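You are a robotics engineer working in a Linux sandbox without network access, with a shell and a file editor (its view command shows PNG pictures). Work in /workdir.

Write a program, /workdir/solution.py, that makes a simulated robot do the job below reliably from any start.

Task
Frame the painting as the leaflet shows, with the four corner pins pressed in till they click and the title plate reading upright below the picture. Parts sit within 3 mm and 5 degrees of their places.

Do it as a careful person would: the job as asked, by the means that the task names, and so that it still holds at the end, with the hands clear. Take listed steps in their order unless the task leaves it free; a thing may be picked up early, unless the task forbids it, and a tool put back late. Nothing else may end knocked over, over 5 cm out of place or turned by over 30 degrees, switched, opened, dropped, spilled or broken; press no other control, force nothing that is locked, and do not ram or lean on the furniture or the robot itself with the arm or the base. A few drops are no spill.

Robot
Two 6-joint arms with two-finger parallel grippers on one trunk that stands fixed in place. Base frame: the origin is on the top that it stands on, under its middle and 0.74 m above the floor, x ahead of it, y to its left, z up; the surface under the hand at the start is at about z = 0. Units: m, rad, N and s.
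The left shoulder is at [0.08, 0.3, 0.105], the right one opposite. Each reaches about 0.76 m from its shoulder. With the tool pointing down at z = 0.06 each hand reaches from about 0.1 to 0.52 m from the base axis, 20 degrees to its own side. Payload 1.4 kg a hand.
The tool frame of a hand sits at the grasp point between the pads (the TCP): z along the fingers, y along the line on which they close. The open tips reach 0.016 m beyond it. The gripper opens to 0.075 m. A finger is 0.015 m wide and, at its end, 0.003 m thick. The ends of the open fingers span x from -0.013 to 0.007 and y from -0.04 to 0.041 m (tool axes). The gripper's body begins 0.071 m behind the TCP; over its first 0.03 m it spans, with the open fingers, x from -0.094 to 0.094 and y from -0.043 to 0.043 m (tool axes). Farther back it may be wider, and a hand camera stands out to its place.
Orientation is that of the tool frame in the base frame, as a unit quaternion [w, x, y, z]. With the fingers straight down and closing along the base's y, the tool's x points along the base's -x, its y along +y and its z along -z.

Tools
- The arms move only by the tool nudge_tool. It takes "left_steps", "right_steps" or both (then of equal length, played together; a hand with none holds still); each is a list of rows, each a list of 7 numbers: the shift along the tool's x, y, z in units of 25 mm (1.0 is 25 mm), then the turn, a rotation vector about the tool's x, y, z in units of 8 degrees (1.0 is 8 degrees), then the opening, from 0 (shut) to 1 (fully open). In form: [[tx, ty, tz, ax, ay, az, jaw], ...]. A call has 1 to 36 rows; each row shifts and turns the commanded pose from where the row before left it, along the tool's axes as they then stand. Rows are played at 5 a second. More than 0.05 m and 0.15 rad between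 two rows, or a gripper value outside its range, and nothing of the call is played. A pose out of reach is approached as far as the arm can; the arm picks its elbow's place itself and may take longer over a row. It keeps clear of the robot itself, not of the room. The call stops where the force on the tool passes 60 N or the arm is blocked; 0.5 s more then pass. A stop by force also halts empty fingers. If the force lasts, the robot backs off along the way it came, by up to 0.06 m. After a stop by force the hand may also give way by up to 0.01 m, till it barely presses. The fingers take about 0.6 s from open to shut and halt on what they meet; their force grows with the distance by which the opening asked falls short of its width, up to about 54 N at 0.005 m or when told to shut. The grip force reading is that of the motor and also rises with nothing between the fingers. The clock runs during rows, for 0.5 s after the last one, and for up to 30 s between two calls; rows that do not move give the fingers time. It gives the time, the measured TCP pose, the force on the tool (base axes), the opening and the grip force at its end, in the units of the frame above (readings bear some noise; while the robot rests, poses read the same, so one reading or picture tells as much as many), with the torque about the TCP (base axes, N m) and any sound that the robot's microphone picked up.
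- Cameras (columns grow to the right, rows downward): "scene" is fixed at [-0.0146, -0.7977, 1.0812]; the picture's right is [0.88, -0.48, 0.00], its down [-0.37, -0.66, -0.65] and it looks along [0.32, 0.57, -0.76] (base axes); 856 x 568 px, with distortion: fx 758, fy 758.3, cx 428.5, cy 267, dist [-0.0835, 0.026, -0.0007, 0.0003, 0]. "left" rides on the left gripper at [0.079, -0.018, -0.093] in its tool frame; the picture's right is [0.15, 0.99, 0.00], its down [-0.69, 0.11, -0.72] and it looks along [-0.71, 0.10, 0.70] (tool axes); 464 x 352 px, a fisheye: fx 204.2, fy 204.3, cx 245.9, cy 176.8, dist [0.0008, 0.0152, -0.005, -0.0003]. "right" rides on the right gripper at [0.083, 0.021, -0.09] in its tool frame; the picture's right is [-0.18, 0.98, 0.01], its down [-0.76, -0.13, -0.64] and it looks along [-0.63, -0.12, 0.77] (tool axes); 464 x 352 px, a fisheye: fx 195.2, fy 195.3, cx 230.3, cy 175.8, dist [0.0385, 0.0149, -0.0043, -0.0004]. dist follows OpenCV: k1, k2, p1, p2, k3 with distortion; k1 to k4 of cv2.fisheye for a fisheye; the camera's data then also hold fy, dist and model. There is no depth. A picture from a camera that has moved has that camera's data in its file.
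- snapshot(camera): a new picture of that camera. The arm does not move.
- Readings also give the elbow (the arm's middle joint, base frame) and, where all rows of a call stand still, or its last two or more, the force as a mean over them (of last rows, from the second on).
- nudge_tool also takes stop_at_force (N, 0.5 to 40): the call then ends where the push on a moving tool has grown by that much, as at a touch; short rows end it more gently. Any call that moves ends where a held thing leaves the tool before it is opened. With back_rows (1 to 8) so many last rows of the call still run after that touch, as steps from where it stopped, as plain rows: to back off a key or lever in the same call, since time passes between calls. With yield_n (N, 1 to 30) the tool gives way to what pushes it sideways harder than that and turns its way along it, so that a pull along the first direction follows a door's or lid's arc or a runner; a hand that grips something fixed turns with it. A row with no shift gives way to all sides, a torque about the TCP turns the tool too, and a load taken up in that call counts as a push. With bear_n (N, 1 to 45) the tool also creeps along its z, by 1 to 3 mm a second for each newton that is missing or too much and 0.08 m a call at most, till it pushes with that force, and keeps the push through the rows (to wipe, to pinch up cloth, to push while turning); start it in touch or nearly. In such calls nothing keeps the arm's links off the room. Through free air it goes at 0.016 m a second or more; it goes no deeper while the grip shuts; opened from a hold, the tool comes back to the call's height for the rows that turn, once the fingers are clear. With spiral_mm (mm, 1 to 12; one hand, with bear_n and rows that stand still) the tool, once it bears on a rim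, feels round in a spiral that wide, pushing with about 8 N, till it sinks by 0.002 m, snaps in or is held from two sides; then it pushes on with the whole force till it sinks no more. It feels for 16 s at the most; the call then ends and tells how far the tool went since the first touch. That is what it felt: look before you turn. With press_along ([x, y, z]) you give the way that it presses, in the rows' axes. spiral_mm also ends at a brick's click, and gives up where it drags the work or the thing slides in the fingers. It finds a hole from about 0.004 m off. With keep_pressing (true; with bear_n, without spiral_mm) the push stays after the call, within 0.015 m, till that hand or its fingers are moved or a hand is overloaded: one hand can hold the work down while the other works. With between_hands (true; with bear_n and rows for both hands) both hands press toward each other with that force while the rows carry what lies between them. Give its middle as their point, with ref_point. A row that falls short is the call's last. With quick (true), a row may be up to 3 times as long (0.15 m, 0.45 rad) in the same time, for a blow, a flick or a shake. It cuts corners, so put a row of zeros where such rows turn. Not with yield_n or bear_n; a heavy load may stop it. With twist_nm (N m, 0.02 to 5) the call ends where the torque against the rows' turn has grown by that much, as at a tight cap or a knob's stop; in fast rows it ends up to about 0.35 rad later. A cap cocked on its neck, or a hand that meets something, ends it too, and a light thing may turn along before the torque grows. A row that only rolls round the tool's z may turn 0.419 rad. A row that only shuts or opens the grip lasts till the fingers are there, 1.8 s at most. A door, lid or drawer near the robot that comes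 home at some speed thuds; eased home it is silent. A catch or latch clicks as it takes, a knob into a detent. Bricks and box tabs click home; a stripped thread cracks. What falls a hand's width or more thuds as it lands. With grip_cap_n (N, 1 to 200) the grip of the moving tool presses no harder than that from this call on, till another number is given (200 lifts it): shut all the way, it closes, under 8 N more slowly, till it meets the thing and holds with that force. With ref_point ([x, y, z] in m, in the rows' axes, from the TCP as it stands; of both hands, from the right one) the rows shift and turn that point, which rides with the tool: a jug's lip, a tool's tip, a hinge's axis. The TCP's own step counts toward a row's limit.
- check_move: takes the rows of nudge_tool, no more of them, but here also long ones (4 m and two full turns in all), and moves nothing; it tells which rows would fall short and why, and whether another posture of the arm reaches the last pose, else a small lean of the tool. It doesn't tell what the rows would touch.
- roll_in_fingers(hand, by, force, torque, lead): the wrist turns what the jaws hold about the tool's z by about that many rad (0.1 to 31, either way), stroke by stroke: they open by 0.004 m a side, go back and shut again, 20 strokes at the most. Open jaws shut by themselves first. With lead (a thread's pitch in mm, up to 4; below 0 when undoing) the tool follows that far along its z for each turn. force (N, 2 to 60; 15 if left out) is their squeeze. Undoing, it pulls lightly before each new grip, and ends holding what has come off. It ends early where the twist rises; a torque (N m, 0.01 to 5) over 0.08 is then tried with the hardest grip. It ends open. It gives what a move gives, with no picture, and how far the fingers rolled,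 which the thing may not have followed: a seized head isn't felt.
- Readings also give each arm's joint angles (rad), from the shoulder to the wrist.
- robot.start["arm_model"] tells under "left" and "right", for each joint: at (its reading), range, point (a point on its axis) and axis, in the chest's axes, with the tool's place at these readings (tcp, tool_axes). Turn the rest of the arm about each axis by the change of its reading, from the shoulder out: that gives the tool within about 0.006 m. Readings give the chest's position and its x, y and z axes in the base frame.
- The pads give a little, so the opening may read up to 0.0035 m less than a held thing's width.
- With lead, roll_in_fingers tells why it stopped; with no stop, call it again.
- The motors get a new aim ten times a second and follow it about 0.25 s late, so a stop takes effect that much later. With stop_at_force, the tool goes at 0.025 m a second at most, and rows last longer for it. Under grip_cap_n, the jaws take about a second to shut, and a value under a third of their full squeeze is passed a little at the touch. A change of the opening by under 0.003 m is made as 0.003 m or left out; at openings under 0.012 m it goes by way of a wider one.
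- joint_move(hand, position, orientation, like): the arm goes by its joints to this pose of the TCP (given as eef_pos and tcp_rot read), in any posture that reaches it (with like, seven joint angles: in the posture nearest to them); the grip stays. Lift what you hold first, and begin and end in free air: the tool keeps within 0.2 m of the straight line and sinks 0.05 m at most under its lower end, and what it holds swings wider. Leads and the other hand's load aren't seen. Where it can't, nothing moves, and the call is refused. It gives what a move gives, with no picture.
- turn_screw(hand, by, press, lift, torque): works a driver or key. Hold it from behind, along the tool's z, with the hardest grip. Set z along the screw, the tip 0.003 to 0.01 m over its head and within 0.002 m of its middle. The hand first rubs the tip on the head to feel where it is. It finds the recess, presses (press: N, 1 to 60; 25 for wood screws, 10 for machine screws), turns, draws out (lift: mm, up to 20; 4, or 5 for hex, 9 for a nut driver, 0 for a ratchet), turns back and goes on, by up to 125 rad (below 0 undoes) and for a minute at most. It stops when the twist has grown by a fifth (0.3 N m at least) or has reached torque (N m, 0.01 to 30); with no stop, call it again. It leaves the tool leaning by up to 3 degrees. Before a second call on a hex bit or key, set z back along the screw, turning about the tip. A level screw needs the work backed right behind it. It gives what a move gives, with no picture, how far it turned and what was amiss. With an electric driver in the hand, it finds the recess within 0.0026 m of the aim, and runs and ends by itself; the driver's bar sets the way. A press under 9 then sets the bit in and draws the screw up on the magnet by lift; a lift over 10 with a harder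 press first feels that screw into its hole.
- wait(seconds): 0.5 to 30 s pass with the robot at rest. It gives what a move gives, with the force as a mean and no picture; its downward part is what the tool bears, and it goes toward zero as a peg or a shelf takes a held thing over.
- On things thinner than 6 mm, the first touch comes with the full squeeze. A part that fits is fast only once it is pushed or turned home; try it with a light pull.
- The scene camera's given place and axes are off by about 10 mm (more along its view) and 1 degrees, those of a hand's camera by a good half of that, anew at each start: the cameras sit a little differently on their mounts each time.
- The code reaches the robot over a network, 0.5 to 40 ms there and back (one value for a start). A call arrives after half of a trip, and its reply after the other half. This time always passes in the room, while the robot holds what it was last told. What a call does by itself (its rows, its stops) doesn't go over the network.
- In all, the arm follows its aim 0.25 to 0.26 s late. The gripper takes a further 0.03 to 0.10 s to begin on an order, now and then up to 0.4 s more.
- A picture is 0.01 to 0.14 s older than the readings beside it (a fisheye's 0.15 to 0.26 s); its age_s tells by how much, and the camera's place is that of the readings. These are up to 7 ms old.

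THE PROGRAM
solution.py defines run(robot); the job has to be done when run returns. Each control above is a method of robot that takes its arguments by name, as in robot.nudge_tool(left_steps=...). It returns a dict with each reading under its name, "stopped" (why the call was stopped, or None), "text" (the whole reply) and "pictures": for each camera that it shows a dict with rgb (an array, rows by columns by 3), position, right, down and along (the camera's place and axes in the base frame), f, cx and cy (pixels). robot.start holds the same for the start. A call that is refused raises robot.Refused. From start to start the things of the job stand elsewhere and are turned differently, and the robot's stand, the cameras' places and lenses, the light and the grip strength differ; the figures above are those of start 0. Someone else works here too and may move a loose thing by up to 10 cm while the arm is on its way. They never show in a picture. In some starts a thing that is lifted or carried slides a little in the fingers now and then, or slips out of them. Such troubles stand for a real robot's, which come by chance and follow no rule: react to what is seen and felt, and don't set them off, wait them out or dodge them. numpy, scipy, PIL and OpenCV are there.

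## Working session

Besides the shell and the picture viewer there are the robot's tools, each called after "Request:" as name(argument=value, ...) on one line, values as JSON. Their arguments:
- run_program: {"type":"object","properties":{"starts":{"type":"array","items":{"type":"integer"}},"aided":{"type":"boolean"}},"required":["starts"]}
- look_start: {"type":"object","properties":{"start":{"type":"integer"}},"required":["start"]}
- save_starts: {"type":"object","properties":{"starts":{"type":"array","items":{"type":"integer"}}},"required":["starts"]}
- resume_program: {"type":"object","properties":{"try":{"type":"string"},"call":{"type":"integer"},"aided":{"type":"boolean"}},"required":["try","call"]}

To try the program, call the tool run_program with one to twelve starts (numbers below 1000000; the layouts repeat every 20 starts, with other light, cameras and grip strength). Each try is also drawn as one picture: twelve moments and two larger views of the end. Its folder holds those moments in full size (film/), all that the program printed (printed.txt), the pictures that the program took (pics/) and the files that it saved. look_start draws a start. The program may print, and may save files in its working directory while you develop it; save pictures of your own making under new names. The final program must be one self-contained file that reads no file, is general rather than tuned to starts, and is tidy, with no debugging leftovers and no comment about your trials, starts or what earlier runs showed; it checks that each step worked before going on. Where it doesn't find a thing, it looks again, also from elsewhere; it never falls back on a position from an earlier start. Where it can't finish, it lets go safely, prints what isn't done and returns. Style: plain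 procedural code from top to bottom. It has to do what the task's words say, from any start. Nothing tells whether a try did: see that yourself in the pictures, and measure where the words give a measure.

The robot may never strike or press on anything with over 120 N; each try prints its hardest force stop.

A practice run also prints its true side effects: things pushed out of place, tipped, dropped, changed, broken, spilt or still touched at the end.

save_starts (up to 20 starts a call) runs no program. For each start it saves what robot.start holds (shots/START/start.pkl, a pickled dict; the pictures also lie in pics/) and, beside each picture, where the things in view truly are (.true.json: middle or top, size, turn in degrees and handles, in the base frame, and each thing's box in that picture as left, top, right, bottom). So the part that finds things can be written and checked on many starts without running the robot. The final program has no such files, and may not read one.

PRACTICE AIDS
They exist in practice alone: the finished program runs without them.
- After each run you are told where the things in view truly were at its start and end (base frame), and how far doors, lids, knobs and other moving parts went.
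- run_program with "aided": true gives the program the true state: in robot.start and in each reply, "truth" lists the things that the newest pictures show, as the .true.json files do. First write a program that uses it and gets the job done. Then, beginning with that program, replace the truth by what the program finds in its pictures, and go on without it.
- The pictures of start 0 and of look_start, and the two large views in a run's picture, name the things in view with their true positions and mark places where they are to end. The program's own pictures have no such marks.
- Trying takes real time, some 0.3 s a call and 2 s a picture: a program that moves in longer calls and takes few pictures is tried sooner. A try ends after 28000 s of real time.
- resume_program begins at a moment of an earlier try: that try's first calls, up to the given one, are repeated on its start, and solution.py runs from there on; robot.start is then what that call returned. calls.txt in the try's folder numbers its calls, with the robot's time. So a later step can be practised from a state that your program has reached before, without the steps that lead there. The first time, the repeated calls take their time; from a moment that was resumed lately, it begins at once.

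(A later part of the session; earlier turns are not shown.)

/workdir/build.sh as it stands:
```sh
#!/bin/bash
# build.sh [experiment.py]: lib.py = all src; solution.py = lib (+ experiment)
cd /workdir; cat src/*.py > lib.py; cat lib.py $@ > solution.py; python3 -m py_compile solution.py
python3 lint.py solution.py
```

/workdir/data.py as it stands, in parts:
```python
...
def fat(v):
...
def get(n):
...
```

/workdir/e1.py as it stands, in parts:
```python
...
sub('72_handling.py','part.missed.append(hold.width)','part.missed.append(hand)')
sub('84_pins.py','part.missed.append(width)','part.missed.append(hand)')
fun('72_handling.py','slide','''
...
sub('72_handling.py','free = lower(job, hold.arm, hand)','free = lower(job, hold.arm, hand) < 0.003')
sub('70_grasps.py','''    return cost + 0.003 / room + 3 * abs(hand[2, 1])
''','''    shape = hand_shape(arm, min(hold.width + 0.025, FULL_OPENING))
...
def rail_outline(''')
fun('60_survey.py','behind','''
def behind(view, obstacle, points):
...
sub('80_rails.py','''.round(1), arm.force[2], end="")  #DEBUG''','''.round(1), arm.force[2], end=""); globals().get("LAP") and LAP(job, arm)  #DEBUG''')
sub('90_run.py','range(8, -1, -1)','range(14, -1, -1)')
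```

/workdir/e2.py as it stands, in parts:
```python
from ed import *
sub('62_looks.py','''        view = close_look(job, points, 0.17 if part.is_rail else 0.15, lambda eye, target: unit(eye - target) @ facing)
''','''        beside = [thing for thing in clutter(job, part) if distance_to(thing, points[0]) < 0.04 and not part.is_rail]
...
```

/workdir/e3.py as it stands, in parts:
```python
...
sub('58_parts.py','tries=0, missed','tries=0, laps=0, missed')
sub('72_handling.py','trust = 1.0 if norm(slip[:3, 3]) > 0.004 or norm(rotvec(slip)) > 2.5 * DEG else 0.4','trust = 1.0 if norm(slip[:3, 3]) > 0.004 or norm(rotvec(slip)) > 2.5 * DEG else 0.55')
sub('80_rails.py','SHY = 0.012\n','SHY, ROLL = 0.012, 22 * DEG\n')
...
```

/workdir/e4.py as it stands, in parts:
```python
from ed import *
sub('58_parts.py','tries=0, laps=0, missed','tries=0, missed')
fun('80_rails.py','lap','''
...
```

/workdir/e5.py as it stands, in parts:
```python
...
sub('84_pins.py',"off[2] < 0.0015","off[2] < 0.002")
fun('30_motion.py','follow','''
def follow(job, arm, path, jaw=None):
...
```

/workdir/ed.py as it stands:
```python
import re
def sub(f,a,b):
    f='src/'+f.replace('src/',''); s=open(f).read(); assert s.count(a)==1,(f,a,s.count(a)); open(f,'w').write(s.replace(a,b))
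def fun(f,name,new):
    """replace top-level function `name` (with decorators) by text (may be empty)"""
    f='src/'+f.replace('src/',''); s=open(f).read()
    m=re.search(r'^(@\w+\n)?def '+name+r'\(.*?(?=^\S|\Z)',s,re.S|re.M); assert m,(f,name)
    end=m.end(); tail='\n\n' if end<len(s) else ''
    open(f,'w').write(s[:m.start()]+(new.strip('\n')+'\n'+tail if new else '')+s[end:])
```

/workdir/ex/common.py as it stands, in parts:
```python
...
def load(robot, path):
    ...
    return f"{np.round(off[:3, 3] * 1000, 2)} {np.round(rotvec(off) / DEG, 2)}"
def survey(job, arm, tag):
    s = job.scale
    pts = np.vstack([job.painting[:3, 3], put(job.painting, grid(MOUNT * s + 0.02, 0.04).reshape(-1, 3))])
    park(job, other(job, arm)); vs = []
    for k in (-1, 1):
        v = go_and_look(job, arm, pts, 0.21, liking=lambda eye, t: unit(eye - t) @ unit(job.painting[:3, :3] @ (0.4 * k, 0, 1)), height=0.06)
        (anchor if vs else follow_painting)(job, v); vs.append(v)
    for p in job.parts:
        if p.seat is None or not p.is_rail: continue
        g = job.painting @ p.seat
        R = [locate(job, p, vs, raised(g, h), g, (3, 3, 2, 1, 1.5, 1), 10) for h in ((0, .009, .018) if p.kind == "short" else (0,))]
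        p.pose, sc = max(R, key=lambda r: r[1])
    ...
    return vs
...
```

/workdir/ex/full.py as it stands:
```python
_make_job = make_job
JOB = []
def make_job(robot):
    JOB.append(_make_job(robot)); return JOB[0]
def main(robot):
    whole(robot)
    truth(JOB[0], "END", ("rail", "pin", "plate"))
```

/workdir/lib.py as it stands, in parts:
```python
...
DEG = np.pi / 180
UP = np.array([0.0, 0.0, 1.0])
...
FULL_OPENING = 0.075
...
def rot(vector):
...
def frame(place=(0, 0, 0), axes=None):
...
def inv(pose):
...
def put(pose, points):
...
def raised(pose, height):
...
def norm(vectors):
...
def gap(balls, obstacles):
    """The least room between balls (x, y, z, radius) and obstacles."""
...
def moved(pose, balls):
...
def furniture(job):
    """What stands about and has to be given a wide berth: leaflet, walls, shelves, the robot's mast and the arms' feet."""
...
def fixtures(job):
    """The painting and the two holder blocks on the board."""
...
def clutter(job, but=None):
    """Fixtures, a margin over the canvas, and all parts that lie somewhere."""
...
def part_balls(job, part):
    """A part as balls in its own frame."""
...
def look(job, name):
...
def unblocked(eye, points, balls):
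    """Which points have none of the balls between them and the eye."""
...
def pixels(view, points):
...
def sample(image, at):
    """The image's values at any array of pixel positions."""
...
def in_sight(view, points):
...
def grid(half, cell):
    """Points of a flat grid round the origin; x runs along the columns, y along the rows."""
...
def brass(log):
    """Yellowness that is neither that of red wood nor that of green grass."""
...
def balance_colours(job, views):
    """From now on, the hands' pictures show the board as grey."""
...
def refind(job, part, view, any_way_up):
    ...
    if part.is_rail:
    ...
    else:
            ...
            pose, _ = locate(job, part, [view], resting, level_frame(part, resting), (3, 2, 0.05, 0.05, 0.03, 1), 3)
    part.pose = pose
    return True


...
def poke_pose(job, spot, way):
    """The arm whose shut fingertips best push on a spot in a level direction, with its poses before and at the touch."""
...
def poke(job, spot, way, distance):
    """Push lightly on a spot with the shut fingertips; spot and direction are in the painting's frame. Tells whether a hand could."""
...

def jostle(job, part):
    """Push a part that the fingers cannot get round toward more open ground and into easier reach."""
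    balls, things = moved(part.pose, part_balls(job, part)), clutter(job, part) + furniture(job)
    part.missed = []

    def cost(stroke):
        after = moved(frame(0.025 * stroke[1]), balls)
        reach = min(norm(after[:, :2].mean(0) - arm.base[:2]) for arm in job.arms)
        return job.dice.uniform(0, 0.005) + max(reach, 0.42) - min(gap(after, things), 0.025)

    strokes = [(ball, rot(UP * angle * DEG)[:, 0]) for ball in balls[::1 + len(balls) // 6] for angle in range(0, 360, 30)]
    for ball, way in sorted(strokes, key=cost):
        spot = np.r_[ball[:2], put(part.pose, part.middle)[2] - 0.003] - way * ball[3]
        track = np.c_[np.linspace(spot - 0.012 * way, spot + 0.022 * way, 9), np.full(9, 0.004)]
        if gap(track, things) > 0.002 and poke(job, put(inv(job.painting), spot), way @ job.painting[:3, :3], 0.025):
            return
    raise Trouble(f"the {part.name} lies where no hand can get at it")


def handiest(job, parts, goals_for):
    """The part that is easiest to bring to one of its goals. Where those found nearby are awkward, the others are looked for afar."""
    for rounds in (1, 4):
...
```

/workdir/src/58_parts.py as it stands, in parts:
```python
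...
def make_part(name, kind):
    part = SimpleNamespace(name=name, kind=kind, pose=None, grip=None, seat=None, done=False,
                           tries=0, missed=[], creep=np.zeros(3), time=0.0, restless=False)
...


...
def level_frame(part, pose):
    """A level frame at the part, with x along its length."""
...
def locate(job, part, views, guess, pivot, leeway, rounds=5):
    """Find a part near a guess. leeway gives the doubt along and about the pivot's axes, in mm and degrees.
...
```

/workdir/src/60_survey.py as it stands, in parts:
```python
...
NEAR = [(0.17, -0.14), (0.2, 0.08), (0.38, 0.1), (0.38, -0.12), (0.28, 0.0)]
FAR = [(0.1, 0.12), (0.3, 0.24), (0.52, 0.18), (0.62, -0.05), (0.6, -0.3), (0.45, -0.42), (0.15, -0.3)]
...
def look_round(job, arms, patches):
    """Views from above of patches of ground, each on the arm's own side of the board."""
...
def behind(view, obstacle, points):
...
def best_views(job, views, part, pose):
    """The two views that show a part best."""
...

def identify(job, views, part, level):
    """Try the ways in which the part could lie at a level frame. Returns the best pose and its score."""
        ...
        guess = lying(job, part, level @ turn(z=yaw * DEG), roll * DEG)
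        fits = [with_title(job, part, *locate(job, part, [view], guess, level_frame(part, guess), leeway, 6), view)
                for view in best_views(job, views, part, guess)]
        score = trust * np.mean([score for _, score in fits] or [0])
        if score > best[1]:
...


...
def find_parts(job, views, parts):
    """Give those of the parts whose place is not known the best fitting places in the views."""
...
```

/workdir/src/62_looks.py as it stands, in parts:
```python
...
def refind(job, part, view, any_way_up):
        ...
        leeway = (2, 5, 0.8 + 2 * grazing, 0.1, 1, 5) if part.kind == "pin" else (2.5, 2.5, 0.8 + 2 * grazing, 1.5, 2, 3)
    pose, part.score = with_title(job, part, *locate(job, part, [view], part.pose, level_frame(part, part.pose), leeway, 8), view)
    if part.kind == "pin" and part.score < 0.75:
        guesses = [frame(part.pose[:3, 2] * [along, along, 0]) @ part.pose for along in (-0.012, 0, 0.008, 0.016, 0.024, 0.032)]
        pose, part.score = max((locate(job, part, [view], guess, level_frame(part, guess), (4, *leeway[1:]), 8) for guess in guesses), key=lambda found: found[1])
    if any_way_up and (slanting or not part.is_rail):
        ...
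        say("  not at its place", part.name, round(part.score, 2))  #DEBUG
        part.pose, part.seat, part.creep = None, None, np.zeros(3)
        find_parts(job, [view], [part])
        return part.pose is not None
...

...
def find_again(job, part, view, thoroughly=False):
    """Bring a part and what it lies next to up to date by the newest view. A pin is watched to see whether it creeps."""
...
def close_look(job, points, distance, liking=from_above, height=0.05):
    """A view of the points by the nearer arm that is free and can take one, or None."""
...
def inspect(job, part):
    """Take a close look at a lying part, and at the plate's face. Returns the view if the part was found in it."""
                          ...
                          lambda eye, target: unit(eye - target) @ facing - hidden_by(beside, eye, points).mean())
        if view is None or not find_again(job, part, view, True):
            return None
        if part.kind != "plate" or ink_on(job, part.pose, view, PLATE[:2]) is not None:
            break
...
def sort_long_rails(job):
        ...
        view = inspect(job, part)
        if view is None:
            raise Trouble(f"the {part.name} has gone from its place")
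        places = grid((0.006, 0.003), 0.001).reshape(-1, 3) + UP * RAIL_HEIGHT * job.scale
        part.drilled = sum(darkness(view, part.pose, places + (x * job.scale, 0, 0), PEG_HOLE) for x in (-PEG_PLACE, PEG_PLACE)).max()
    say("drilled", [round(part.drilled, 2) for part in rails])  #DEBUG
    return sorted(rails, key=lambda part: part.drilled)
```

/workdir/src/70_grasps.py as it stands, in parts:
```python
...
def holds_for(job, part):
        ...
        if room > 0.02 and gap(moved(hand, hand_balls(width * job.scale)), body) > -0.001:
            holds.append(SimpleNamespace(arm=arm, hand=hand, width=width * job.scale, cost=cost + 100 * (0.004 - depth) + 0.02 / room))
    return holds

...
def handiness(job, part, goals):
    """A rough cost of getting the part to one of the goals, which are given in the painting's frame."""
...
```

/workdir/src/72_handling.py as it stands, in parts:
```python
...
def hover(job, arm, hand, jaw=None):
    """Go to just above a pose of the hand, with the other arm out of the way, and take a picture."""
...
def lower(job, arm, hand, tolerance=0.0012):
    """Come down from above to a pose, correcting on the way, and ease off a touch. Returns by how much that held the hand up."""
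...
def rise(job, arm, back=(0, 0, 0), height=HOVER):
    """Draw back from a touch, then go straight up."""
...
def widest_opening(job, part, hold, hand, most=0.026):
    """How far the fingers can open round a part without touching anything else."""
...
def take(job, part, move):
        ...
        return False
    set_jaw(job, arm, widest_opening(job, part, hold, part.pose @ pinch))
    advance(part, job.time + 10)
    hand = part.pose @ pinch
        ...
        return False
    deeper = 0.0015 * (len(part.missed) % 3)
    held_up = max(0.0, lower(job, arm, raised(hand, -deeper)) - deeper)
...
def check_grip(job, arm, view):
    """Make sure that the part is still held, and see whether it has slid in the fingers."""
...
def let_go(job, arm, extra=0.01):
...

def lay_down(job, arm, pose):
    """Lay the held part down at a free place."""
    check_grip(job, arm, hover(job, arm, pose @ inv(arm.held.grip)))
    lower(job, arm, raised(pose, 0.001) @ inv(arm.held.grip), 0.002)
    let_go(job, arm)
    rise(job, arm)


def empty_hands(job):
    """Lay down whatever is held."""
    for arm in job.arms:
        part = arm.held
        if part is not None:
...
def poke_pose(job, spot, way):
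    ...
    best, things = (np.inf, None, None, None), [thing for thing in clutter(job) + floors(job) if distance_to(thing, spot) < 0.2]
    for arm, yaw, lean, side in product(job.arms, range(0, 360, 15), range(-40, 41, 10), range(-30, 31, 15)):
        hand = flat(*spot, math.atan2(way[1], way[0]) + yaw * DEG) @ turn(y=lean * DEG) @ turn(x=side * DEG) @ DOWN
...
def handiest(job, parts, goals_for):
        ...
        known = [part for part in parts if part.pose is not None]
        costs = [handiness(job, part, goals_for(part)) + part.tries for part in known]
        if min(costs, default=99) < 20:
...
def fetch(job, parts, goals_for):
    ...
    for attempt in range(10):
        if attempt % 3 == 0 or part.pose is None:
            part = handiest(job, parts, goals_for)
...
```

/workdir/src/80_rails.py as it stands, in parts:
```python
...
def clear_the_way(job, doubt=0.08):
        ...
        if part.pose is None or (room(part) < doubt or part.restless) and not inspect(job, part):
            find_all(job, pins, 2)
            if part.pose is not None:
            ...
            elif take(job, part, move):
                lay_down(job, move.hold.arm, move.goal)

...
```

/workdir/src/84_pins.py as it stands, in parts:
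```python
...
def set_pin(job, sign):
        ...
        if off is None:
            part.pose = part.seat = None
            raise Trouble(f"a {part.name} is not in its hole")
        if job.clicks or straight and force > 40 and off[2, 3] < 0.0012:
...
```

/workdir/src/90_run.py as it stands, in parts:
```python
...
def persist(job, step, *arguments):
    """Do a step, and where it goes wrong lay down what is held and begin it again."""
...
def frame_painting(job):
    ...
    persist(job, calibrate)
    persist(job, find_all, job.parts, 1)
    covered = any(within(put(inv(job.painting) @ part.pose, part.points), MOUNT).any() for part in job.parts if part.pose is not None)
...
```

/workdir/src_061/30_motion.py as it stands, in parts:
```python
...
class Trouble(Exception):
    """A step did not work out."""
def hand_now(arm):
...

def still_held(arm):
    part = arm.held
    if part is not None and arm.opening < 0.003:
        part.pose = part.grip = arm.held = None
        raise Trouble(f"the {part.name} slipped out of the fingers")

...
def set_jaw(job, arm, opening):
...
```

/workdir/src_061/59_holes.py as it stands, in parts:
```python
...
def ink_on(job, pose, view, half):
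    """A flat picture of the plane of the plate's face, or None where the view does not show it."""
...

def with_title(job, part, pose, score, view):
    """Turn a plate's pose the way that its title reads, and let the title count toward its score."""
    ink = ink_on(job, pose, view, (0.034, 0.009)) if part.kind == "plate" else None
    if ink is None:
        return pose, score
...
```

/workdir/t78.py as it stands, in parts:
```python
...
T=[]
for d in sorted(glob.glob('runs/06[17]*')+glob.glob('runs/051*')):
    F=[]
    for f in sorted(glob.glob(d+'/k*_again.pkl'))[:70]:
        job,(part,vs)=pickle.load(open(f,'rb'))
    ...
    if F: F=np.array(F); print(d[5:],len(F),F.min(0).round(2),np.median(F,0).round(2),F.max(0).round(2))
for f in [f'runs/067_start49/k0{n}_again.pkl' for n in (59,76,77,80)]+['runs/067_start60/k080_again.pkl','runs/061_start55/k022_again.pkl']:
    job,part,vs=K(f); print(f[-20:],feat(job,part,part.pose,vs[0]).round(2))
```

```bash
cd /workdir && cp -r src src_067 && cat > e6.py <<'EOF'
from ed import *
# --- false pins
sub('59_holes.py','''def with_title(job, part, pose, score, view):
    """Turn a plate's pose the way that its title reads, and let the title count toward its score."""
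    ink = ink_on(job, pose, view, (0.034, 0.009)) if part.kind == "plate" else None
''','''def with_title(job, pose, score, view):
    """Turn a plate's pose the way that its title reads, and let the title count toward its score."""
    ink = ink_on(job, pose, view, (0.034, 0.009))
''')
sub('60_survey.py','''def identify(job''','''def doubt_of_pin(job, part, pose, view):
    """What speaks against a pin at this pose: its head is not brass, or is another brass part seen at a slant."""
    eye, centre = view.pose[:3, 3], put(pose, UP * 0.006)
    head = centre + 0.002 * np.array(list(product((-1, 0, 1), repeat=3)))
    head = head[in_sight(view, head) & ~behind(view, fixtures(job)[-1], head)]
    pallor = max(0.0, 0.24 - np.median(brass(sample(view.log, pixels(view, head))))) if len(head) else 0.0
    others = [moved(known.pose, part_balls(job, known)) for known in job.parts if known.done and not known.is_rail]
    return 3 * pallor + sum(not unblocked(eye, centre[None], balls)[0] for balls in others)


def recognise(job, part, view, guess, leeway, rounds):
    """Find a lying part near a guess, by its outline and by what else tells it from other things. Returns its pose and score."""
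    pose, score = locate(job, part, [view], guess, level_frame(part, guess), leeway, rounds)
    if part.kind == "plate":
        return with_title(job, pose, score, view)
    return pose, score if part.is_rail else score - doubt_of_pin(job, part, pose, view)


def identify(job''')
sub('60_survey.py','''        fits = [with_title(job, part, *locate(job, part, [view], guess, level_frame(part, guess), leeway, 6), view)
                for view in best_views(job, views, part, guess)]
''','''        fits = [recognise(job, part, view, guess, leeway, 6) for view in best_views(job, views, part, guess)]
''')
sub('60_survey.py','def doubt_of_pin(job, part, pose, view)','def doubt_of_pin(job, pose, view)')
sub('60_survey.py','doubt_of_pin(job, part, pose, view)','doubt_of_pin(job, pose, view)')
sub('62_looks.py','with_title(job, part, *locate(job, part, [view], part.pose, level_frame(part, part.pose), leeway, 8), view)','recognise(job, part, view, part.pose, leeway, 8)')
sub('62_looks.py','locate(job, part, [view], guess, level_frame(part, guess), (4, *leeway[1:]), 8)','recognise(job, part, view, guess, (4, *leeway[1:]), 8)')
# --- lost parts
sub('58_parts.py','pose=None, grip=None, seat=None, done=False,','pose=None, last=None, grip=None, seat=None, done=False,')
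sub('30_motion.py','''def still_held(arm):''','''def lose(part):
    """Note that a part is no longer where it was."""
    part.last, part.pose, part.seat, part.grip, part.creep = part.pose, None, None, None, np.zeros(3)


def still_held(arm):''')
sub('30_motion.py','''        part.pose = part.grip = arm.held = None
''','''        part.pose, arm.held = hand_now(arm) @ part.grip, None
        lose(part)
''')
sub('62_looks.py','''        part.pose, part.seat, part.creep = None, None, np.zeros(3)
''','''        lose(part)
''')
sub('84_pins.py','''            part.pose = part.seat = None
''','''            lose(part)
''')
fun('62_looks.py','find_all','''
def survey(job):
    find_parts(job, look_round(job, job.arms[::-1], NEAR), job.parts)


def search_views(job, views, parts):
    """Search the views for those of the parts that are missing, and make sure of each find by a close look."""
    missing = [part for part in parts if part.pose is None]
    find_parts(job, views, missing)
    for part in missing:
        if part.pose is not None:
            inspect(job, part)


def trace(job, part):
    """Look for a lost part round its last place, and for a pin also farther on, where its head pointed."""
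    level = level_frame(part, part.last)
    level[2, 3] = job.board[2, 3]
    for ahead in (0.04, 0.18) if part.kind == "pin" else (0.0,):
        if part.pose is None:
            patch = put(level, grid((0.13, 0.13), 0.043).reshape(-1, 3) + (ahead, 0, 0))
            view = close_look(job, np.vstack([patch.mean(0), patch]), 0.22, height=0.08)
            search_views(job, [view] if view else [], [part])
    part.last = None


def find_all(job, parts, rounds=4):
    """Look round, ever more widely, till all the parts are found. In the end, one of them will do."""
    for part in parts:
        if part.pose is None and part.last is not None:
            trace(job, part)
    sides = job.arms[1:] if parts[0].kind == "pin" else job.arms[::-1]
    searches = [(sides, NEAR), (sides, FAR), (job.arms, NEAR), (job.arms, FAR)]
    for arms, patches in searches[:rounds]:
        if any(part.pose is None for part in parts):
            search_views(job, look_round(job, arms, patches), parts)
    if rounds == len(searches) and all(part.pose is None for part in parts):
        raise Trouble(f"the {parts[0].name} was not found")
''')
sub('90_run.py','persist(job, find_all, job.parts, 1)','persist(job, survey)')
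sub('62_looks.py','''        if view is None or not find_again(job, part, view, True):
            return None
''','''        if view is None:
            lose(part)
        if view is None or not find_again(job, part, view, True):
            return None
''')
fun('72_handling.py','lay_down','''
def lay_down(job, arm, pose):
    """Lay the held part down at a free place, and see whether a pin stays there."""
    part = arm.held
    check_grip(job, arm, hover(job, arm, pose @ inv(part.grip)))
    hand = raised(pose, 0.001) @ inv(part.grip)
    lower(job, arm, hand, 0.002)
    let_go(job, arm)
    rise(job, arm)
    if part.kind == "pin":
        find_again(job, part, hover(job, arm, hand, FULL_OPENING), True)
''')
sub('72_handling.py','if attempt % 3 == 0 or part.pose is None:','if part is None or part.pose is None or attempt % 3 == 0 and not part.creep.any():')
sub('72_handling.py','handiness(job, part, goals_for(part)) + part.tries for','handiness(job, part, goals_for(part)) + part.tries - 15 * part.creep.any() for')
# --- pinches
sub('70_grasps.py','''            holds.append(SimpleNamespace(arm=arm, hand=hand, width=width * job.scale, cost=cost + 100 * (0.004 - depth) + 0.02 / room))
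''','''            cost += (500 if part.kind == "pin" else 100) * (0.004 - depth) + 0.02 / room
            holds.append(SimpleNamespace(arm=arm, hand=hand, width=width * job.scale, cost=cost))
''')
sub('72_handling.py','''    set_jaw(job, arm, widest_opening(job, part, hold, part.pose @ pinch))
''','''    slippery = part.kind == "pin" and (hold.cost > 1 or abs(planned[2, 1]) > 0.15 or len(part.missed) > 0)
    set_jaw(job, arm, widest_opening(job, part, hold, part.pose @ pinch, 0.014 if slippery else 0.026))
''')
sub('72_handling.py','deeper = 0.0015 * (len(part.missed) % 3)','deeper = 0.0015 * (len(part.missed) % 3) + 0.0025 * slippery')
sub('72_handling.py','range(-40, 41, 10), range(-30, 31, 15)','range(-55, 56, 11), range(-30, 31, 15)')
EOF
python3 e6.py; grep -n "widest_opening\|find_all\|pose = None\|pose, .*None" src/*.py | cut -c1-200; grep -n "^def survey" ex/common.py; sed -i 's/^def survey(job, arm, tag)/def survey_old(job, arm, tag)/' ex/common.py
cat >> ex/common.py <<'EOF'
_renew5 = renew
def renew(job):
    for p in job.parts: p.last = getattr(p, "last", None)
    return _renew5(job)
EOF
./build.sh ex/common.py ex/full.py; cat src/80_rails.py | grep -v "#DEBUG" | sed -n 1,200p
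```

```text
src/30_motion.py:49:    part.last, part.pose, part.seat, part.grip, part.creep = part.pose, None, None, None, np.zeros(3)
src/30_motion.py:55:        part.pose, arm.held = hand_now(arm) @ part.grip, None
src/40_vision.py:234:def fit(views, pose, outline_for, leeway, reaches, expected=None):
src/59_holes.py:8:    at = project(view.picture, np.float32(put(inv(view.pose) @ pose, points[:, None] + ring)))
src/62_looks.py:28:def find_all(job, parts, rounds=4):
src/62_looks.py:131:        if part.kind != "plate" or ink_on(job, part.pose, view, PLATE[:2]) is not None:
src/62_looks.py:160:        find_all(job, [part])
src/72_handling.py:32:def widest_opening(job, part, hold, hand, most=0.026):
src/72_handling.py:55:    set_jaw(job, arm, widest_opening(job, part, hold, part.pose @ pinch, 0.014 if slippery else 0.026))
src/72_handling.py:115:    part.pose, part.grip, arm.held = hand_now(arm) @ part.grip, None, None
src/72_handling.py:221:        find_all(job, parts, rounds)
src/80_rails.py:55:            find_all(job, pins, 2)
src/80_rails.py:66:            move = detour(job, part, ways_to_take(job, part, part.pose, holds), [(0.0, hold, None) for hold in holds[::5]])
src/90_run.py:30:    covered = any(within(put(inv(job.painting) @ part.pose, part.points), MOUNT).any() for part in job.parts if part.pose is not None)
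50:def survey(job, arm, tag):
UNDEFINED LAP in rep


# ---------------------------------------------------------------- the rails

SHY, ROLL = 0.012, 22 * DEG


def seat_of(job, kind, side):
    """A rail's place in the painting's frame, on the side where x or y has the given sign."""
    return flat(0, side * CORNER[1] * job.scale, 0, 0) if kind == "long" else flat(side * CORNER[0] * job.scale, 0, 0, np.pi / 2)


def misses(job, part):
    """How far a laid rail's two holes are from their places, in the painting's frame."""
    return holes_of(job, part, inv(job.painting) @ part.pose) - holes_of(job, part, part.seat)


def see_rail(job, part):
    """Measure by its holes how a rail lies at its seat. Returns how far they are from their places."""
    guesses = holes_of(job, part, job.painting @ part.seat)
    views = views_of_painting(job, guesses, 0.16)
    if part.kind == "long":
        part.pose, score = locate(job, part, views, job.painting @ part.seat, job.painting @ part.seat, (4, 3, 0.05, 0.05, 0.03, 1), 8)
        found = score > 0.45
    else:
        (a, first), (b, second) = (find_hole(views, frame(guess, job.painting[:3, :3]) @ frame((0, -0.006, 0.005)),
                                             HOLE_RADIUS * job.scale, (0.01, 0.018, 0.008)) for guess in guesses)
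        along = unit(b - a)
        across = unit(np.cross(UP, along))
        found = min(first, second) >= 2 and abs(norm(b - a) - 2 * part.span * job.scale) < 0.003
        if found:
            part.pose = frame((a + b) / 2, np.c_[along, across, np.cross(along, across)]) @ frame(-UP * RAIL_HEIGHT * job.scale)
    if not found:
        raise Trouble(f"the {part.name} does not lie as it should")
    return misses(job, part)


def clear_the_way(job, doubt=0.08):
    """Lay aside what lies where the frame is to be, the uppermost first, and stop pins that creep away.

    Pins may have moved since they were seen, so those within a distance of the frame are looked at anew.
    """
    def room(part):
        reach = (CORNER + OVERHANG) * job.scale + 0.012
        return gap(moved(part.pose, part_balls(job, part)), [block(job.painting, (-reach[0], -reach[1] - 0.025, -0.03), (*reach, 0.05))])

    def must_move(part):
        return room(part) < 0 or part.creep.any() and off_the_board(job, part)

    pins = [part for part in job.parts if part.kind == "pin"]
    for part in pins:
        if part.pose is None or (room(part) < doubt or part.restless) and not inspect(job, part):
            find_all(job, pins, 2)
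            if part.pose is not None:
                inspect(job, part)
    for _ in range(12):
        loose = [part for part in job.parts if part.pose is not None and part.seat is None]
        in_the_way = [part for part in loose if must_move(part)]
        if not in_the_way:
            return
        part = max(in_the_way, key=lambda part: part.restless + put(part.pose, part.middle)[2])
        if inspect(job, part) and must_move(part):
            holds = holds_for(job, part)
            move = detour(job, part, ways_to_take(job, part, part.pose, holds), [(0.0, hold, None) for hold in holds[::5]])
            if move is None or len(part.missed) > 3:
                jostle(job, part)
            elif take(job, part, move):
                lay_down(job, move.hold.arm, move.goal)


def lay_long_rail(job, part, side):
    """Set a long rail down beside the raised canvas and draw it against it with the outer finger."""
    seat = seat_of(job, "long", side)
    arm, goal = fetch(job, [part], lambda part: alike(part, frame((0, side * 0.005, 0.0015)) @ seat))
    bring(job, arm, goal)
    hand, inward = job.painting @ goal @ inv(part.grip), -side * job.painting[:3, 1]
    lower(job, arm, hand)
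    let_go(job, arm, 0.005)
    part.pose, part.seat = job.painting @ seat, seat
    slide(job, arm, UP, hand[:3, 3] + 0.001 * UP)
    slide(job, arm, inward, hand[:3, 3] + 0.009 * inward)
    rise(job, arm, -0.003 * inward)


def push_along(job, part, way, distance):
    """Push a laid rail lengthwise by its end. The direction is in the painting's frame."""
    ends = put(inv(job.painting) @ part.pose, np.outer((-1, 1), (part.span + OVERHANG, 0, 0)) * job.scale)
    poke(job, np.r_[ends[np.argmin(ends @ way), :2], 0.011], way, distance)


def line_up(job, part, side, lapped):
    """Check that a laid long rail lies along the canvas, and draw or push it there where it is a little off and not yet lapped."""
    for attempt in range(7):
        x, y, _ = see_rail(job, part).T
        if abs(x[0]) > 0.016 or np.abs(y).max() > 0.008:
            break
        if abs(x[0]) > (0.006 if lapped else 0.0017 + 0.0005 * attempt):
            push_along(job, part, (-np.sign(x[0]), 0, 0), abs(x[0]) + 0.0008)
        elif (side * y).min() < -0.002:
            draw(job, part, (0, side, 0), 0.002 - (side * y).min())
        elif (side * y).max() > (0.0025 if lapped else 0.0015):
            draw(job, part, (0, -side, 0), 0.002 + (side * y).mean())
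        else:
            return
    raise Trouble(f"the {part.name} does not lie along the canvas")


def lap(job, arm, goal, side):
    """Work the held short rail into the long rails' notches: its inner edge feels its way in first and sweeps them into line."""
    part, out, height_error = arm.held, side * job.painting[:3, 0], 0.0
    notches = [side * misses(job, rail)[:, 0].mean() for rail in job.parts if rail.kind == "long"]
    level = frame(axes=(turn(y=side * ROLL) @ goal)[:3, :3])

    def hand(outward, depth, roll):
        place = side * (CORNER[0] * job.scale + outward), -SHY, (RAIL_HEIGHT + RAIL_HALF * math.sin(roll)) * job.scale - depth + height_error
        return job.painting @ frame(place) @ turn(y=-side * roll) @ level @ inv(part.grip)

    touching = hand(max(notches) + 0.005, 0.0085, ROLL)
    lower(job, arm, raised(touching, 0.004), 0.0009)
    for _ in range(9):
        if arm.force[2] < 4.5 and (hand_now(arm) - touching)[2, 3] > -0.0045:
            shift(job, arm, UP * -0.0015)
    height_error = min((hand_now(arm) - touching)[2, 3], 0.002)
    swept = hand(min(notches) - 0.003, 0.005, ROLL)
    slide(job, arm, UP, swept[:3, 3])
    slide(job, arm, -out, swept[:3, 3])
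    ahead = frame(out * ((hand_now(arm) - swept)[:3, 3] @ out))
    glide(job, arm, ahead @ hand(min(notches) - 0.0055, 0.0075, ROLL / 2), 0.003)
    glide(job, arm, ahead @ hand(min(notches) - 0.007, 0.0085, 0), 0.003)
    slide(job, arm, UP, hand(0, 0.0075, 0)[:3, 3])
    slide(job, arm, out, hand(0.0025, 0.0075, 0)[:3, 3])


def lay_short_rail(job, side):
    """Lap a short rail a little shy of its place, then push it along by its end till it drops flush."""
    seat = seat_of(job, "short", side)
    loose = [part for part in job.parts if part.kind == "short" and not part.done]
    dipped = frame(seat[:3, 3] + (side * 0.004, -SHY, RAIL_HEIGHT * job.scale)) @ turn(y=-side * ROLL) @ turn(z=np.pi / 2)
    arm, goal = fetch(job, loose, lambda part: alike(part, dipped))
    part = arm.held
    bring(job, arm, goal)
    lap(job, arm, goal, side)
    let_go(job, arm)
    rise(job, arm)
    part.seat = seat
    return part


def settle(job, part, side, top, bottom):
    """Coax a lapped short rail down flush: push it along, draw the top rail in under it, or draw it off the canvas's edge."""
    pokes = draws = outward = 0
    while True:
        x, y, z = see_rail(job, part).T
        if z.mean() < 0.0011 and z.max() < 0.002:
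            for rail, place in ((bottom, x[0]), (top, x[1])):
                rail.pose = frame(job.painting[:3, 0] * (place - misses(job, rail)[0, 0])) @ rail.pose
            return
        if z.mean() > 0.0105 or y.mean() > 0.006 or pokes + draws > 5 or outward > 1:
            raise Trouble(f"the {part.name} does not drop into the notches")
        if z.max() < 0.0055:
            draw(job, part, (side, 0, 0), 0.0015)
            outward += 1
        elif z[0] < 0.0055 and pokes > draws:
            draw(job, top, (0, -1, 0), 0.002 + misses(job, top)[:, 1].mean())
            draws += 1
        else:
            push_along(job, part, (0, 1, 0), 0.0017 - y.mean() + 0.0007 * pokes)
            pokes += 1


def build_frame(job, top, bottom):
    """Lay the long rails, then the short ones. Rails that were laid before are checked, and done again where they have shifted."""
    short_rails = [part for part in job.parts if part.kind == "short"]
    for part in short_rails:
        if not (part.done and top.done and bottom.done):
            part.seat, part.done = None, False
    for part, side in ((top, 1), (bottom, -1)):
        clear_the_way(job)
        if not part.done:
            lay_long_rail(job, part, side)
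        part.done = False
        line_up(job, part, side, any(rail.done for rail in short_rails))
        part.done = True
    for side in (1, -1):
        clear_the_way(job)
        part = next((part for part in short_rails if part.done and side * part.seat[0, 3] > 0), None) or lay_short_rail(job, side)
        part.done = False
        settle(job, part, side, top, bottom)
        part.done = True
```

```bash
cd /workdir && cat > e7.py <<'EOF'
from ed import *
sub('72_handling.py','hand, most=0.026):','hand, most):')
sub('30_motion.py','''    """Note that a part is no longer where it was."""
    part.last, part.pose, part.seat, part.grip, part.creep = part.pose, None, None, None, np.zeros(3)
''','''    """Note that a part is no longer where it was, and keep the last place where it surely lay."""
    part.last = part.pose if part.last is None else part.last
    part.pose, part.seat, part.grip, part.creep = None, None, None, np.zeros(3)
''')
sub('62_looks.py','''    part.pose = pose
    return True
''','''    part.pose, part.last = pose, None
    return True
''')
fun('72_handling.py','jostle','''
def jostle(job, part):
    """Push a part that the fingers cannot get round toward more open ground and into easier reach."""
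    balls, things = moved(part.pose, part_balls(job, part)), clutter(job, part) + furniture(job)
    part.missed = []

    def reach(way):
        return min(norm((balls[:, :3].mean(0) + 0.025 * way - arm.base)[:2]) for arm in job.arms)

    def cost(stroke):
        return job.dice.uniform(0, 0.005) + max(reach(stroke[1]), 0.42) - min(gap(moved(frame(0.025 * stroke[1]), balls), things), 0.025)

    ways = [rot(UP * angle * DEG)[:, 0] for angle in range(0, 360, 30)]
    strokes = product(balls[::1 + len(balls) // 6], [way for way in ways if reach(way) < max(0.5, reach(0 * way))])
    for ball, way in sorted(strokes, key=cost):
        spot = np.r_[ball[:2], put(part.pose, part.middle)[2] - 0.003] - way * ball[3]
        track = np.c_[np.linspace(spot - 0.012 * way, spot + 0.022 * way, 9), np.full(9, 0.004)]
        if gap(track, things) > 0.002 and poke(job, put(inv(job.painting), spot), way @ job.painting[:3, :3], 0.025):
            return
    raise Trouble(f"the {part.name} lies where no hand can get at it")
''')
EOF
python3 e7.py; ./build.sh ex/common.py ex/full.py
cat >> data.py <<'EOF'
_K3=K
def K(f):
    job,part,vs=_K3(f)
    for p in job.parts: p.last=getattr(p,"last",None); p.restless=getattr(p,"restless",False)
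    return job,part,vs
EOF
cat > t79.py <<'EOF'
from data import *
import lib,time
lib.say=print; lib.keep=lambda *a:None
n=0;S=[]
for d in sorted(glob.glob('runs/067*')):
    for f in sorted(glob.glob(d+'/k*_again.pkl'))[:75]:
        job,(part,vs)=pickle.load(open(f,'rb'))
        if part.kind=='pin' and part.score>.55:
            job,part,vs=K(f); v=vs[0]
            pose,s=locate(job,part,[v],part.pose,level_frame(part,part.pose),(4,5,1,.1,1,5),6)
            d_=doubt_of_pin(job,pose,v); n+=1
            if d_>0: print(f[5:],round(part.score,2),round(s,2),round(d_,2),pose[:3,3])
print(n)
job,part,vs=K('runs/067_start60/k073_again.pkl'); print(part.pose[:3,3])
def fake(job,spot,way,d):
    t=time.time(); a,s,_=poke_pose(job,put(job.painting,spot),job.painting[:3,:3]@way); print(way.round(2),a and (a.name,s[:3,2]),round(time.time()-t,1)); return a is not None
lib.poke=fake
try: lib.jostle(job,part)
except Exception as e: print(e)
EOF
python3 t79.py | head -50
```

```text
UNDEFINED LAP in repTraceback (most recent call last):
  File "/workdir/t79.py", line 10, in <module>
    pose,s=locate(job,part,[v],part.pose,level_frame(part,part.pose),(4,5,1,.1,1,5),6)
           ~~~~~~^^^^^^^^^^^^^^^^^^^^^^^^^^^^^^^^^^^^^^^^^^^^^^^^^^^^^^^^^^^^^^^^^^^^^
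  File "/workdir/lib.py", line 1176, in locate
    start, _ = fit(views, start, rough, leeway, (2,), pivot)
               ~~~^^^^^^^^^^^^^^^^^^^^^^^^^^^^^^^^^^^^^^^^^^
  File "/workdir/lib.py", line 739, in fit
    traces = [trace(view, pose, outline_for(put(inv(pose), view.pose[:3, 3])), reach) for view in views]
              ~~~~~^^^^^^^^^^^^^^^^^^^^^^^^^^^^^^^^^^^^^^^^^^^^^^^^^^^^^^^^^^^^^^^^^^
TypeError: trace() takes 2 positional arguments but 4 were given
```

```bash
cd /workdir && sed -i 's/def trace(job, part)/def track_down(job, part)/; s/            trace(job, part)/            track_down(job, part)/' src/62_looks.py && echo 'grep -hoE "^def [a-z_]+" lib.py | sort | uniq -d' >> build.sh; grep -n "LAP" src/*.py | cut -c1-200; ./build.sh ex/common.py ex/full.py; python3 t79.py | head -50
```

```text
src/80_rails.py:121:    def rep(tag): say("  ", tag, ((put(inv(job.painting) @ hand_now(arm), part.grip[:3, 3]) - (side * CORNER[0] * job.scale, 0, 0)) * 1000).round(1), round(arm.force[2]), end=""); 
UNDEFINED LAP in rep
067_start49/k060_again.pkl 0.7 0.7 1.0 [0.519 0.15  0.01 ]
067_start49/k078_again.pkl 0.69 0.65 1.0 [ 0.263 -0.18   0.01 ]
067_start60/k080_again.pkl 0.58 0.57 0.96 [ 0.367 -0.008  0.026]
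067_start60/k082_again.pkl 0.73 0.71 1.0 [ 0.356 -0.124  0.013]
067_start60/k088_again.pkl 0.92 0.92 0.3 [ 0.735 -0.199  0.009]
067_start75/k061_again.pkl 0.91 0.23 0.68 [ 0.433 -0.114  0.009]
217
[ 0.698 -0.195  0.009]
[-0.03 -1.    0.  ] None 0.3
[ 0.47 -0.88  0.  ] None 0.3
[-0.03 -1.    0.  ] None 0.3
[ 0.47 -0.88  0.  ] None 0.3
[ 0.47 -0.88  0.  ] None 0.3
[-0.03 -1.    0.  ] None 0.3
[-0.53 -0.85  0.  ] None 0.3
[-0.53 -0.85  0.  ] None 0.3
[-0.53 -0.85  0.  ] None 0.3
[ 0.85 -0.53  0.  ] None 0.3
[ 0.85 -0.53  0.  ] None 0.3
[ 0.85 -0.53  0.  ] None 0.3
[-0.88 -0.47  0.  ] None 0.3
[-0.88 -0.47  0.  ] None 0.3
[-0.88 -0.47  0.  ] None 0.3
[ 1.   -0.03  0.  ] None 0.3
[ 1.   -0.03  0.  ] None 0.3
[ 1.   -0.03  0.  ] None 0.4
the corner pin lies where no hand can get at it
```

```bash
cd /workdir && grep -l "find_parts" t*.py; cat $(grep -l "find_parts" t*.py | sort -V | tail -1); cat t46.py; python3 t46.py runs/067_start60/k088_again.pkl runs/067_start60/k073_again.pkl
```

```text
t21.py
t44.py
from data import *
import time
for n,ks in ((33,range(30,36)),(28,range(23,28))):
  for k in ks:
    job,part,vs=K(glob.glob(f'runs/045_start{n}/k{k:03d}*')[0])
    if k==ks[0]: first=inv(job.painting)@part.pose
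    def d(p): 
        q=inv(job.painting)@p; return (put(q,part.middle*job.scale)*1000+(CORNER[0]*job.scale*1000,0,0)).round(0),round(math.atan2(p[2,1],p[2,2])/DEG),round(p[2,0]/DEG,1)
    t=time.time();p,s=identify(job,vs,part,level_frame(part,job.painting@first)); print(n,k,'ident',p is not None and d(p),round(s,2),round(time.time()-t,1),end=' | ')
    part.pose=part.seat=None; find_parts(job,vs); print('find',part.pose is not None and (d(part.pose),round(part.score,2)))
from data import *
import sys
rows=[]
for f in sys.argv[1:]:
    job,part,vs=K(f)
    for v in vs[:2]:
        im=show(job,part,v,part.pose,K=2,size=(348,220)); cv2.putText(im,f[-22:-4],(5,15),0,.5,(0,0,255),1); rows.append(im)
cv2.imwrite('v/a.png',np.vstack([np.hstack((rows[i:i+4]+[rows[0]*0]*4)[:4]) for i in range(0,len(rows),4)]))
```

View /workdir/v/a.png

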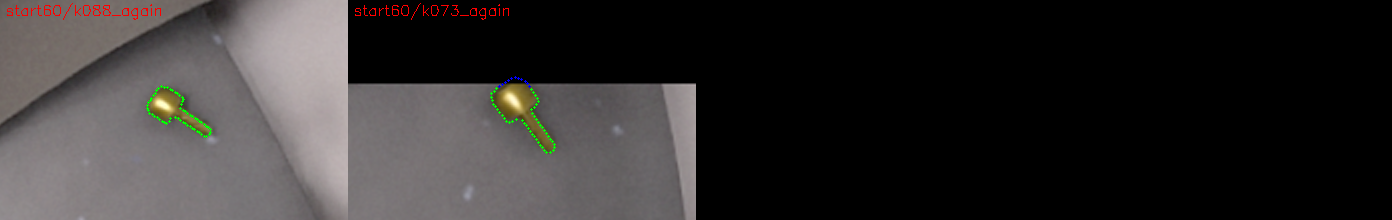

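```bash
cd /workdir && cat > t80.py <<'EOF'
from data import *
import lib,time
def feats(job,pose,v):
    out=[]
    c=put(pose,UP*.006)
    for r in (.002,.0035,.0045):
        h=c+r*np.array(list(product((-1,0,1),repeat=3))); h=h[in_sight(v,h)&~behind(v,fixtures(job)[-1],h)]
        if not len(h): return None
        b=brass(sample(v.log,pixels(v,h))); out+=[np.median(b),np.percentile(b,70)]
    return np.array(out)
F=[]
for d in sorted(glob.glob('runs/06[17]*')):
    for f in sorted(glob.glob(d+'/k*_again.pkl'))[:90:2]:
        job,(part,vs)=pickle.load(open(f,'rb'))
        if part.kind=='pin' and part.score>.78:
            job,part,vs=K(f); v=vs[0]
            pose,s=locate(job,part,[v],part.pose,level_frame(part,part.pose),(4,5,1,.1,1,5),6)
            x=feats(job,pose,v)
            if s>.76 and x is not None: F.append(x)
F=np.array(F); print(len(F),'\n',np.percentile(F,[0,1,5,50],axis=0))
for f in [f'runs/067_start49/k0{n}_again.pkl' for n in (59,60,76,77,78,80)]+['runs/067_start60/k080_again.pkl','runs/067_start60/k082_again.pkl','runs/061_start55/k022_again.pkl','runs/067_start60/k088_again.pkl']:
    job,part,vs=K(f); print(f[-20:],feats(job,part.pose,vs[0]))
EOF
python3 t80.py; cat t21.py
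```

```text
228 
 [[0.141 0.263 0.42  0.451 0.403 0.44 ]
 [0.218 0.308 0.446 0.481 0.426 0.456]
 [0.326 0.482 0.478 0.529 0.447 0.508]
 [0.671 0.771 0.726 0.785 0.682 0.755]]
art49/k059_again.pkl [-0.444 -0.392 -0.488 -0.237 -0.48   0.153]
art49/k060_again.pkl [0.333 0.363 0.329 0.359 0.3   0.365]
art49/k076_again.pkl [0.006 0.018 0.027 0.098 0.026 0.2  ]
art49/k077_again.pkl [-0.34  -0.167 -0.327 -0.268 -0.266 -0.216]
art49/k078_again.pkl [0.513 0.554 0.509 0.572 0.482 0.556]
art49/k080_again.pkl [ 0.151  0.276 -0.     0.275  0.176  0.277]
art60/k080_again.pkl [-0.126 -0.091 -0.138 -0.08  -0.345 -0.175]
art60/k082_again.pkl [0.836 0.893 0.82  0.862 0.785 0.887]
art55/k022_again.pkl [0.485 0.522 0.502 0.532 0.473 0.506]
art60/k088_again.pkl [0.158 0.599 0.701 0.819 0.644 0.733]
from data import *
import sys,time
for n in map(int,sys.argv[1:]):
    job,sv,t0,t1=get(n);t=time.time();out=f'{n}:'
    job.parts=[make_part(k,k) for k in 'long long long short short short plate pin pin pin pin pin'.split()]
    job.board=job.painting;find_parts(job,sv,job.parts)
    for i,p in enumerate(job.parts):
        extra=i in (2,5,11)
        if p.pose is None: out+='' if extra else f' [{p.kind} NONE]';continue
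        if extra: out+=f'({p.score:.2f})';continue
        c=put(p.pose,(p.points.min(0)+p.points.max(0))/2*job.scale);sc=p.score
        T=[t for t in t1+t0 if p.kind in t['name'].replace('drilled','long')];tt=min(T,key=lambda t:norm(c-t['centre']))
        e=(c-tt['centre'])*1e3;tilt=np.arccos(p.pose[2,2])/DEG
        bad=norm(e-[1,0,1])>9 or (abs(tilt-tt['tilt'])>15 and p.kind!='plate')
        out+=f" [{p.kind} {sc:.2f} e{e.round(0)} tilt {tilt:.0f}/{tt['tilt']}]" if bad else f' {p.kind[:2]}{sc*100:.0f}'
    print(out,f'{time.time()-t:.0f}s',flush=True)
    pickle.dump(job.parts,open(f'v/parts{n}.pkl','wb'))
```

```bash
cd /workdir && python3 - <<'EOF'
from ed import *
sub('60_survey.py','centre + 0.002 * np','centre + 0.0035 * np')
sub('60_survey.py','max(0.0, 0.24 - np','max(0.0, 0.33 - np')
sub('60_survey.py','return 3 * pallor','return 2 * pallor')
EOF
./build.sh ex/common.py ex/full.py; ls -d runs/01[5-8]* | sed 's/.*start//' | sort -nu | tr '\n' ' '; (python3 t21.py 0 1 2 3 4 5 6 7 8 9 > o1.txt 2>&1 &  python3 t21.py 10 11 12 13 14 15 16 17 18 19 > o2.txt 2>&1; wait); cat o1.txt o2.txt | cut -c1-200
```

```text
UNDEFINED LAP in rep
0 1 2 3 4 5 6 7 8 9 10 11 12 13 14 15 16 17 18 19 20 Traceback (most recent call last):
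  File "/workdir/t21.py", line 4, in <module>
    job,sv,t0,t1=get(n);t=time.time();out=f'{n}:'
                 ~~~^^^
  File "/workdir/data.py", line 9, in get
    balance_colours(job,[fat(v) for v in cv])
    ~~~~~~~~~~~~~~~^^^^^^^^^^^^^^^^^^^^^^^^^^
  File "/workdir/lib.py", line 975, in balance_colours
    arm.cast = arm.cast * np.exp(np.median(log - log.mean(1, keepdims=True), axis=0))
               ^^^^^^^^
AttributeError: 'types.SimpleNamespace' object has no attribute 'cast'
Traceback (most recent call last):
  File "/workdir/t21.py", line 4, in <module>
    job,sv,t0,t1=get(n);t=time.time();out=f'{n}:'
                 ~~~^^^
  File "/workdir/data.py", line 9, in get
    balance_colours(job,[fat(v) for v in cv])
    ~~~~~~~~~~~~~~~^^^^^^^^^^^^^^^^^^^^^^^^^^
  File "/workdir/lib.py", line 975, in balance_colours
    arm.cast = arm.cast * np.exp(np.median(log - log.mean(1, keepdims=True), axis=0))
               ^^^^^^^^
AttributeError: 'types.SimpleNamespace' object has no attribute 'cast'
```

```bash
cd /workdir && python3 - <<'EOF'
s=open('data.py').read()
s=s.replace("    balance_colours(job,[fat(v) for v in cv])","    for a in job.arms: a.cast=np.ones(3)\n    job.site=job.board=job.painting\n    balance_colours(job,[fat(v) for v in cv])")
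open('data.py','w').write(s)
EOF
(python3 t21.py 0 1 2 3 4 5 6 7 8 9 > o1.txt 2>&1 &  python3 t21.py 10 11 12 13 14 15 16 17 18 19 > o2.txt 2>&1; wait); cat o1.txt o2.txt | cut -c1-200
```

```text
0: lo84 lo77 sh86 sh76 pl94 pi86 pi84 pi83 pi81 13s
1: lo82 lo66 sh86 sh83 pl88 pi92 pi91 pi91 pi86 13s
2: lo79 lo79 sh82 sh71 pl72 pi89 pi88 pi87 pi86 14s
3: lo74 [long NONE] sh92 sh86(0.71) pl89 pi90 pi89 pi87 pi84 13s
4: lo82 lo82 sh80 sh77 pl102 pi92 pi91 pi90 [pin 0.79 e[ -9. -10.   2.] tilt 90/90] 15s
5: lo76 lo69 sh82 sh81 pl75 pi91 pi91 pi90 pi90 15s
6: lo82 lo72 sh91 sh87 pl85 pi90 pi87 pi87 pi86 13s
7: lo87 lo83 sh77 sh77 pl105 pi92 pi91 pi89 pi88 13s
8: lo82 lo68 sh76 sh70 pl82 pi91 pi87 pi78 [pin NONE] 15s
9: lo76 lo73 sh80 sh80 pl89 pi89 pi83 pi78 pi67 15s
10: lo69 lo65 sh88 sh83 pl85 pi90 pi90 pi86 [pin NONE] 13s
11: lo74 lo73 sh75 [short NONE] pl89 pi84 pi81 pi76 [pin NONE] 15s
12: lo87 lo83 sh89 sh82 pl105 pi92 pi92 pi90 pi88 17s
13: lo81 lo74 sh84 sh81 pl90 pi91 pi91 pi90 pi85 17s
14: lo80 lo79 sh71 sh63 pl85 pi75 pi75 pi70 [pin NONE] 17s
15: [long 0.72 e[ 6.  7. -8.] tilt 3/0] [long 0.67 e[ 8.  6. -2.] tilt 178/0] sh81 sh73 pl83 pi90 pi90 pi88 pi86 14s
16: lo81 lo81 sh74 sh70 pl96 pi91 pi87 [pin 0.85 e[ 5. -8.  1.] tilt 90/90] pi84 14s
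17: lo84 lo75 sh85 sh77 pl98 pi90 pi90 pi89 pi89 16s
18: lo87 lo80 sh83 sh82 pl72 pi89 pi88 pi87 pi86 15s
19: lo84 lo79 sh81 [short NONE] pl83 pi90 pi86 pi85 pi81(0.76) 13s
```

```bash
cd /workdir && sed 's/^import sys,time/import sys,time,lib; lib.doubt_of_pin=lambda *a:0/' t21.py > t21b.py; (python3 t21b.py 8 10 9 > o1.txt 2>&1 &  python3 t21b.py 11 14 19 > o2.txt 2>&1; wait); cat o1.txt o2.txt | cut -c1-200; cat > t81.py <<'EOF'
from data import *
import sys
for n in map(int,sys.argv[1:]):
    job,sv,t0,t1=get(n); P=pickle.load(open(f'v/parts{n}.pkl','rb'))
    for t in t1:
        if 'pin' in t['name'] or 'rail' in t['name']:
            d=min(norm(put(p.pose,p.middle)-t['centre']) for p in P if p.pose is not None)
            if d>.02: print(n,t['name'],t['centre'],t['tilt'],put(inv(job.board),t['centre']),[int(in_sight(v,np.array([t['centre']]))[0]) for v in sv],[np.round(u['centre'],3).tolist() for u in t0 if u['name']==t['name']])
EOF
python3 t81.py 3 8 10 11 14 19
```

```text
8: lo82 lo68 sh76 sh70 pl82 pi91 pi89 pi88 pi75 16s
10: lo69 lo65 sh88 sh83 pl85 pi90 pi90 pi86 [pin NONE] 12s
9: lo76 lo73 sh80 sh80 pl89 pi89 pi89 pi83 pi82 14s
11: lo74 lo73 sh75 [short NONE] pl89 pi84 pi81 pi78 pi76 15s
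14: lo80 lo79 sh71 sh63 pl85 pi83 pi82 pi81 [pin NONE] 17s
19: lo84 lo79 sh81 [short NONE] pl83 pi90 pi86 pi85 pi81(0.76) 13s
3 long frame rail [0.472, 0.341, 0.008] 0 [-0.3    0.115 -0.002] [1, 0, 0, 0, 0, 1, 1, 0] [[0.472, 0.341, 0.008]]
10 corner pin [0.212, -0.116, 0.008] 90 [ 0.052 -0.169 -0.005] [0, 0, 0, 0, 0, 1, 0, 0] [[0.461, -0.379, 0.011], [0.212, -0.116, 0.008], [0.155, -0.166, 0.008], [0.282, -0.497, 0.008]]
11 short frame rail [0.2, -0.083, 0.008] 0 [ 0.178 -0.156 -0.001] [1, 1, 0, 0, 0, 0, 0, 0] [[0.2, -0.083, 0.008], [0.5, -0.159, 0.008]]
14 corner pin [0.312, -0.097, 0.008] 90 [ 0.256 -0.051 -0.001] [0, 1, 1, 1, 0, 0, 1, 1] [[0.312, -0.097, 0.008], [0.224, -0.16, 0.008], [0.429, -0.252, 0.008], [0.203, -0.106, 0.008]]
19 short frame rail [0.462, -0.272, 0.008] 0 [ 0.249  0.135 -0.   ] [0, 1, 1, 0, 1, 0, 0, 0] [[0.462, -0.272, 0.008], [0.497, -0.441, 0.008]]
```

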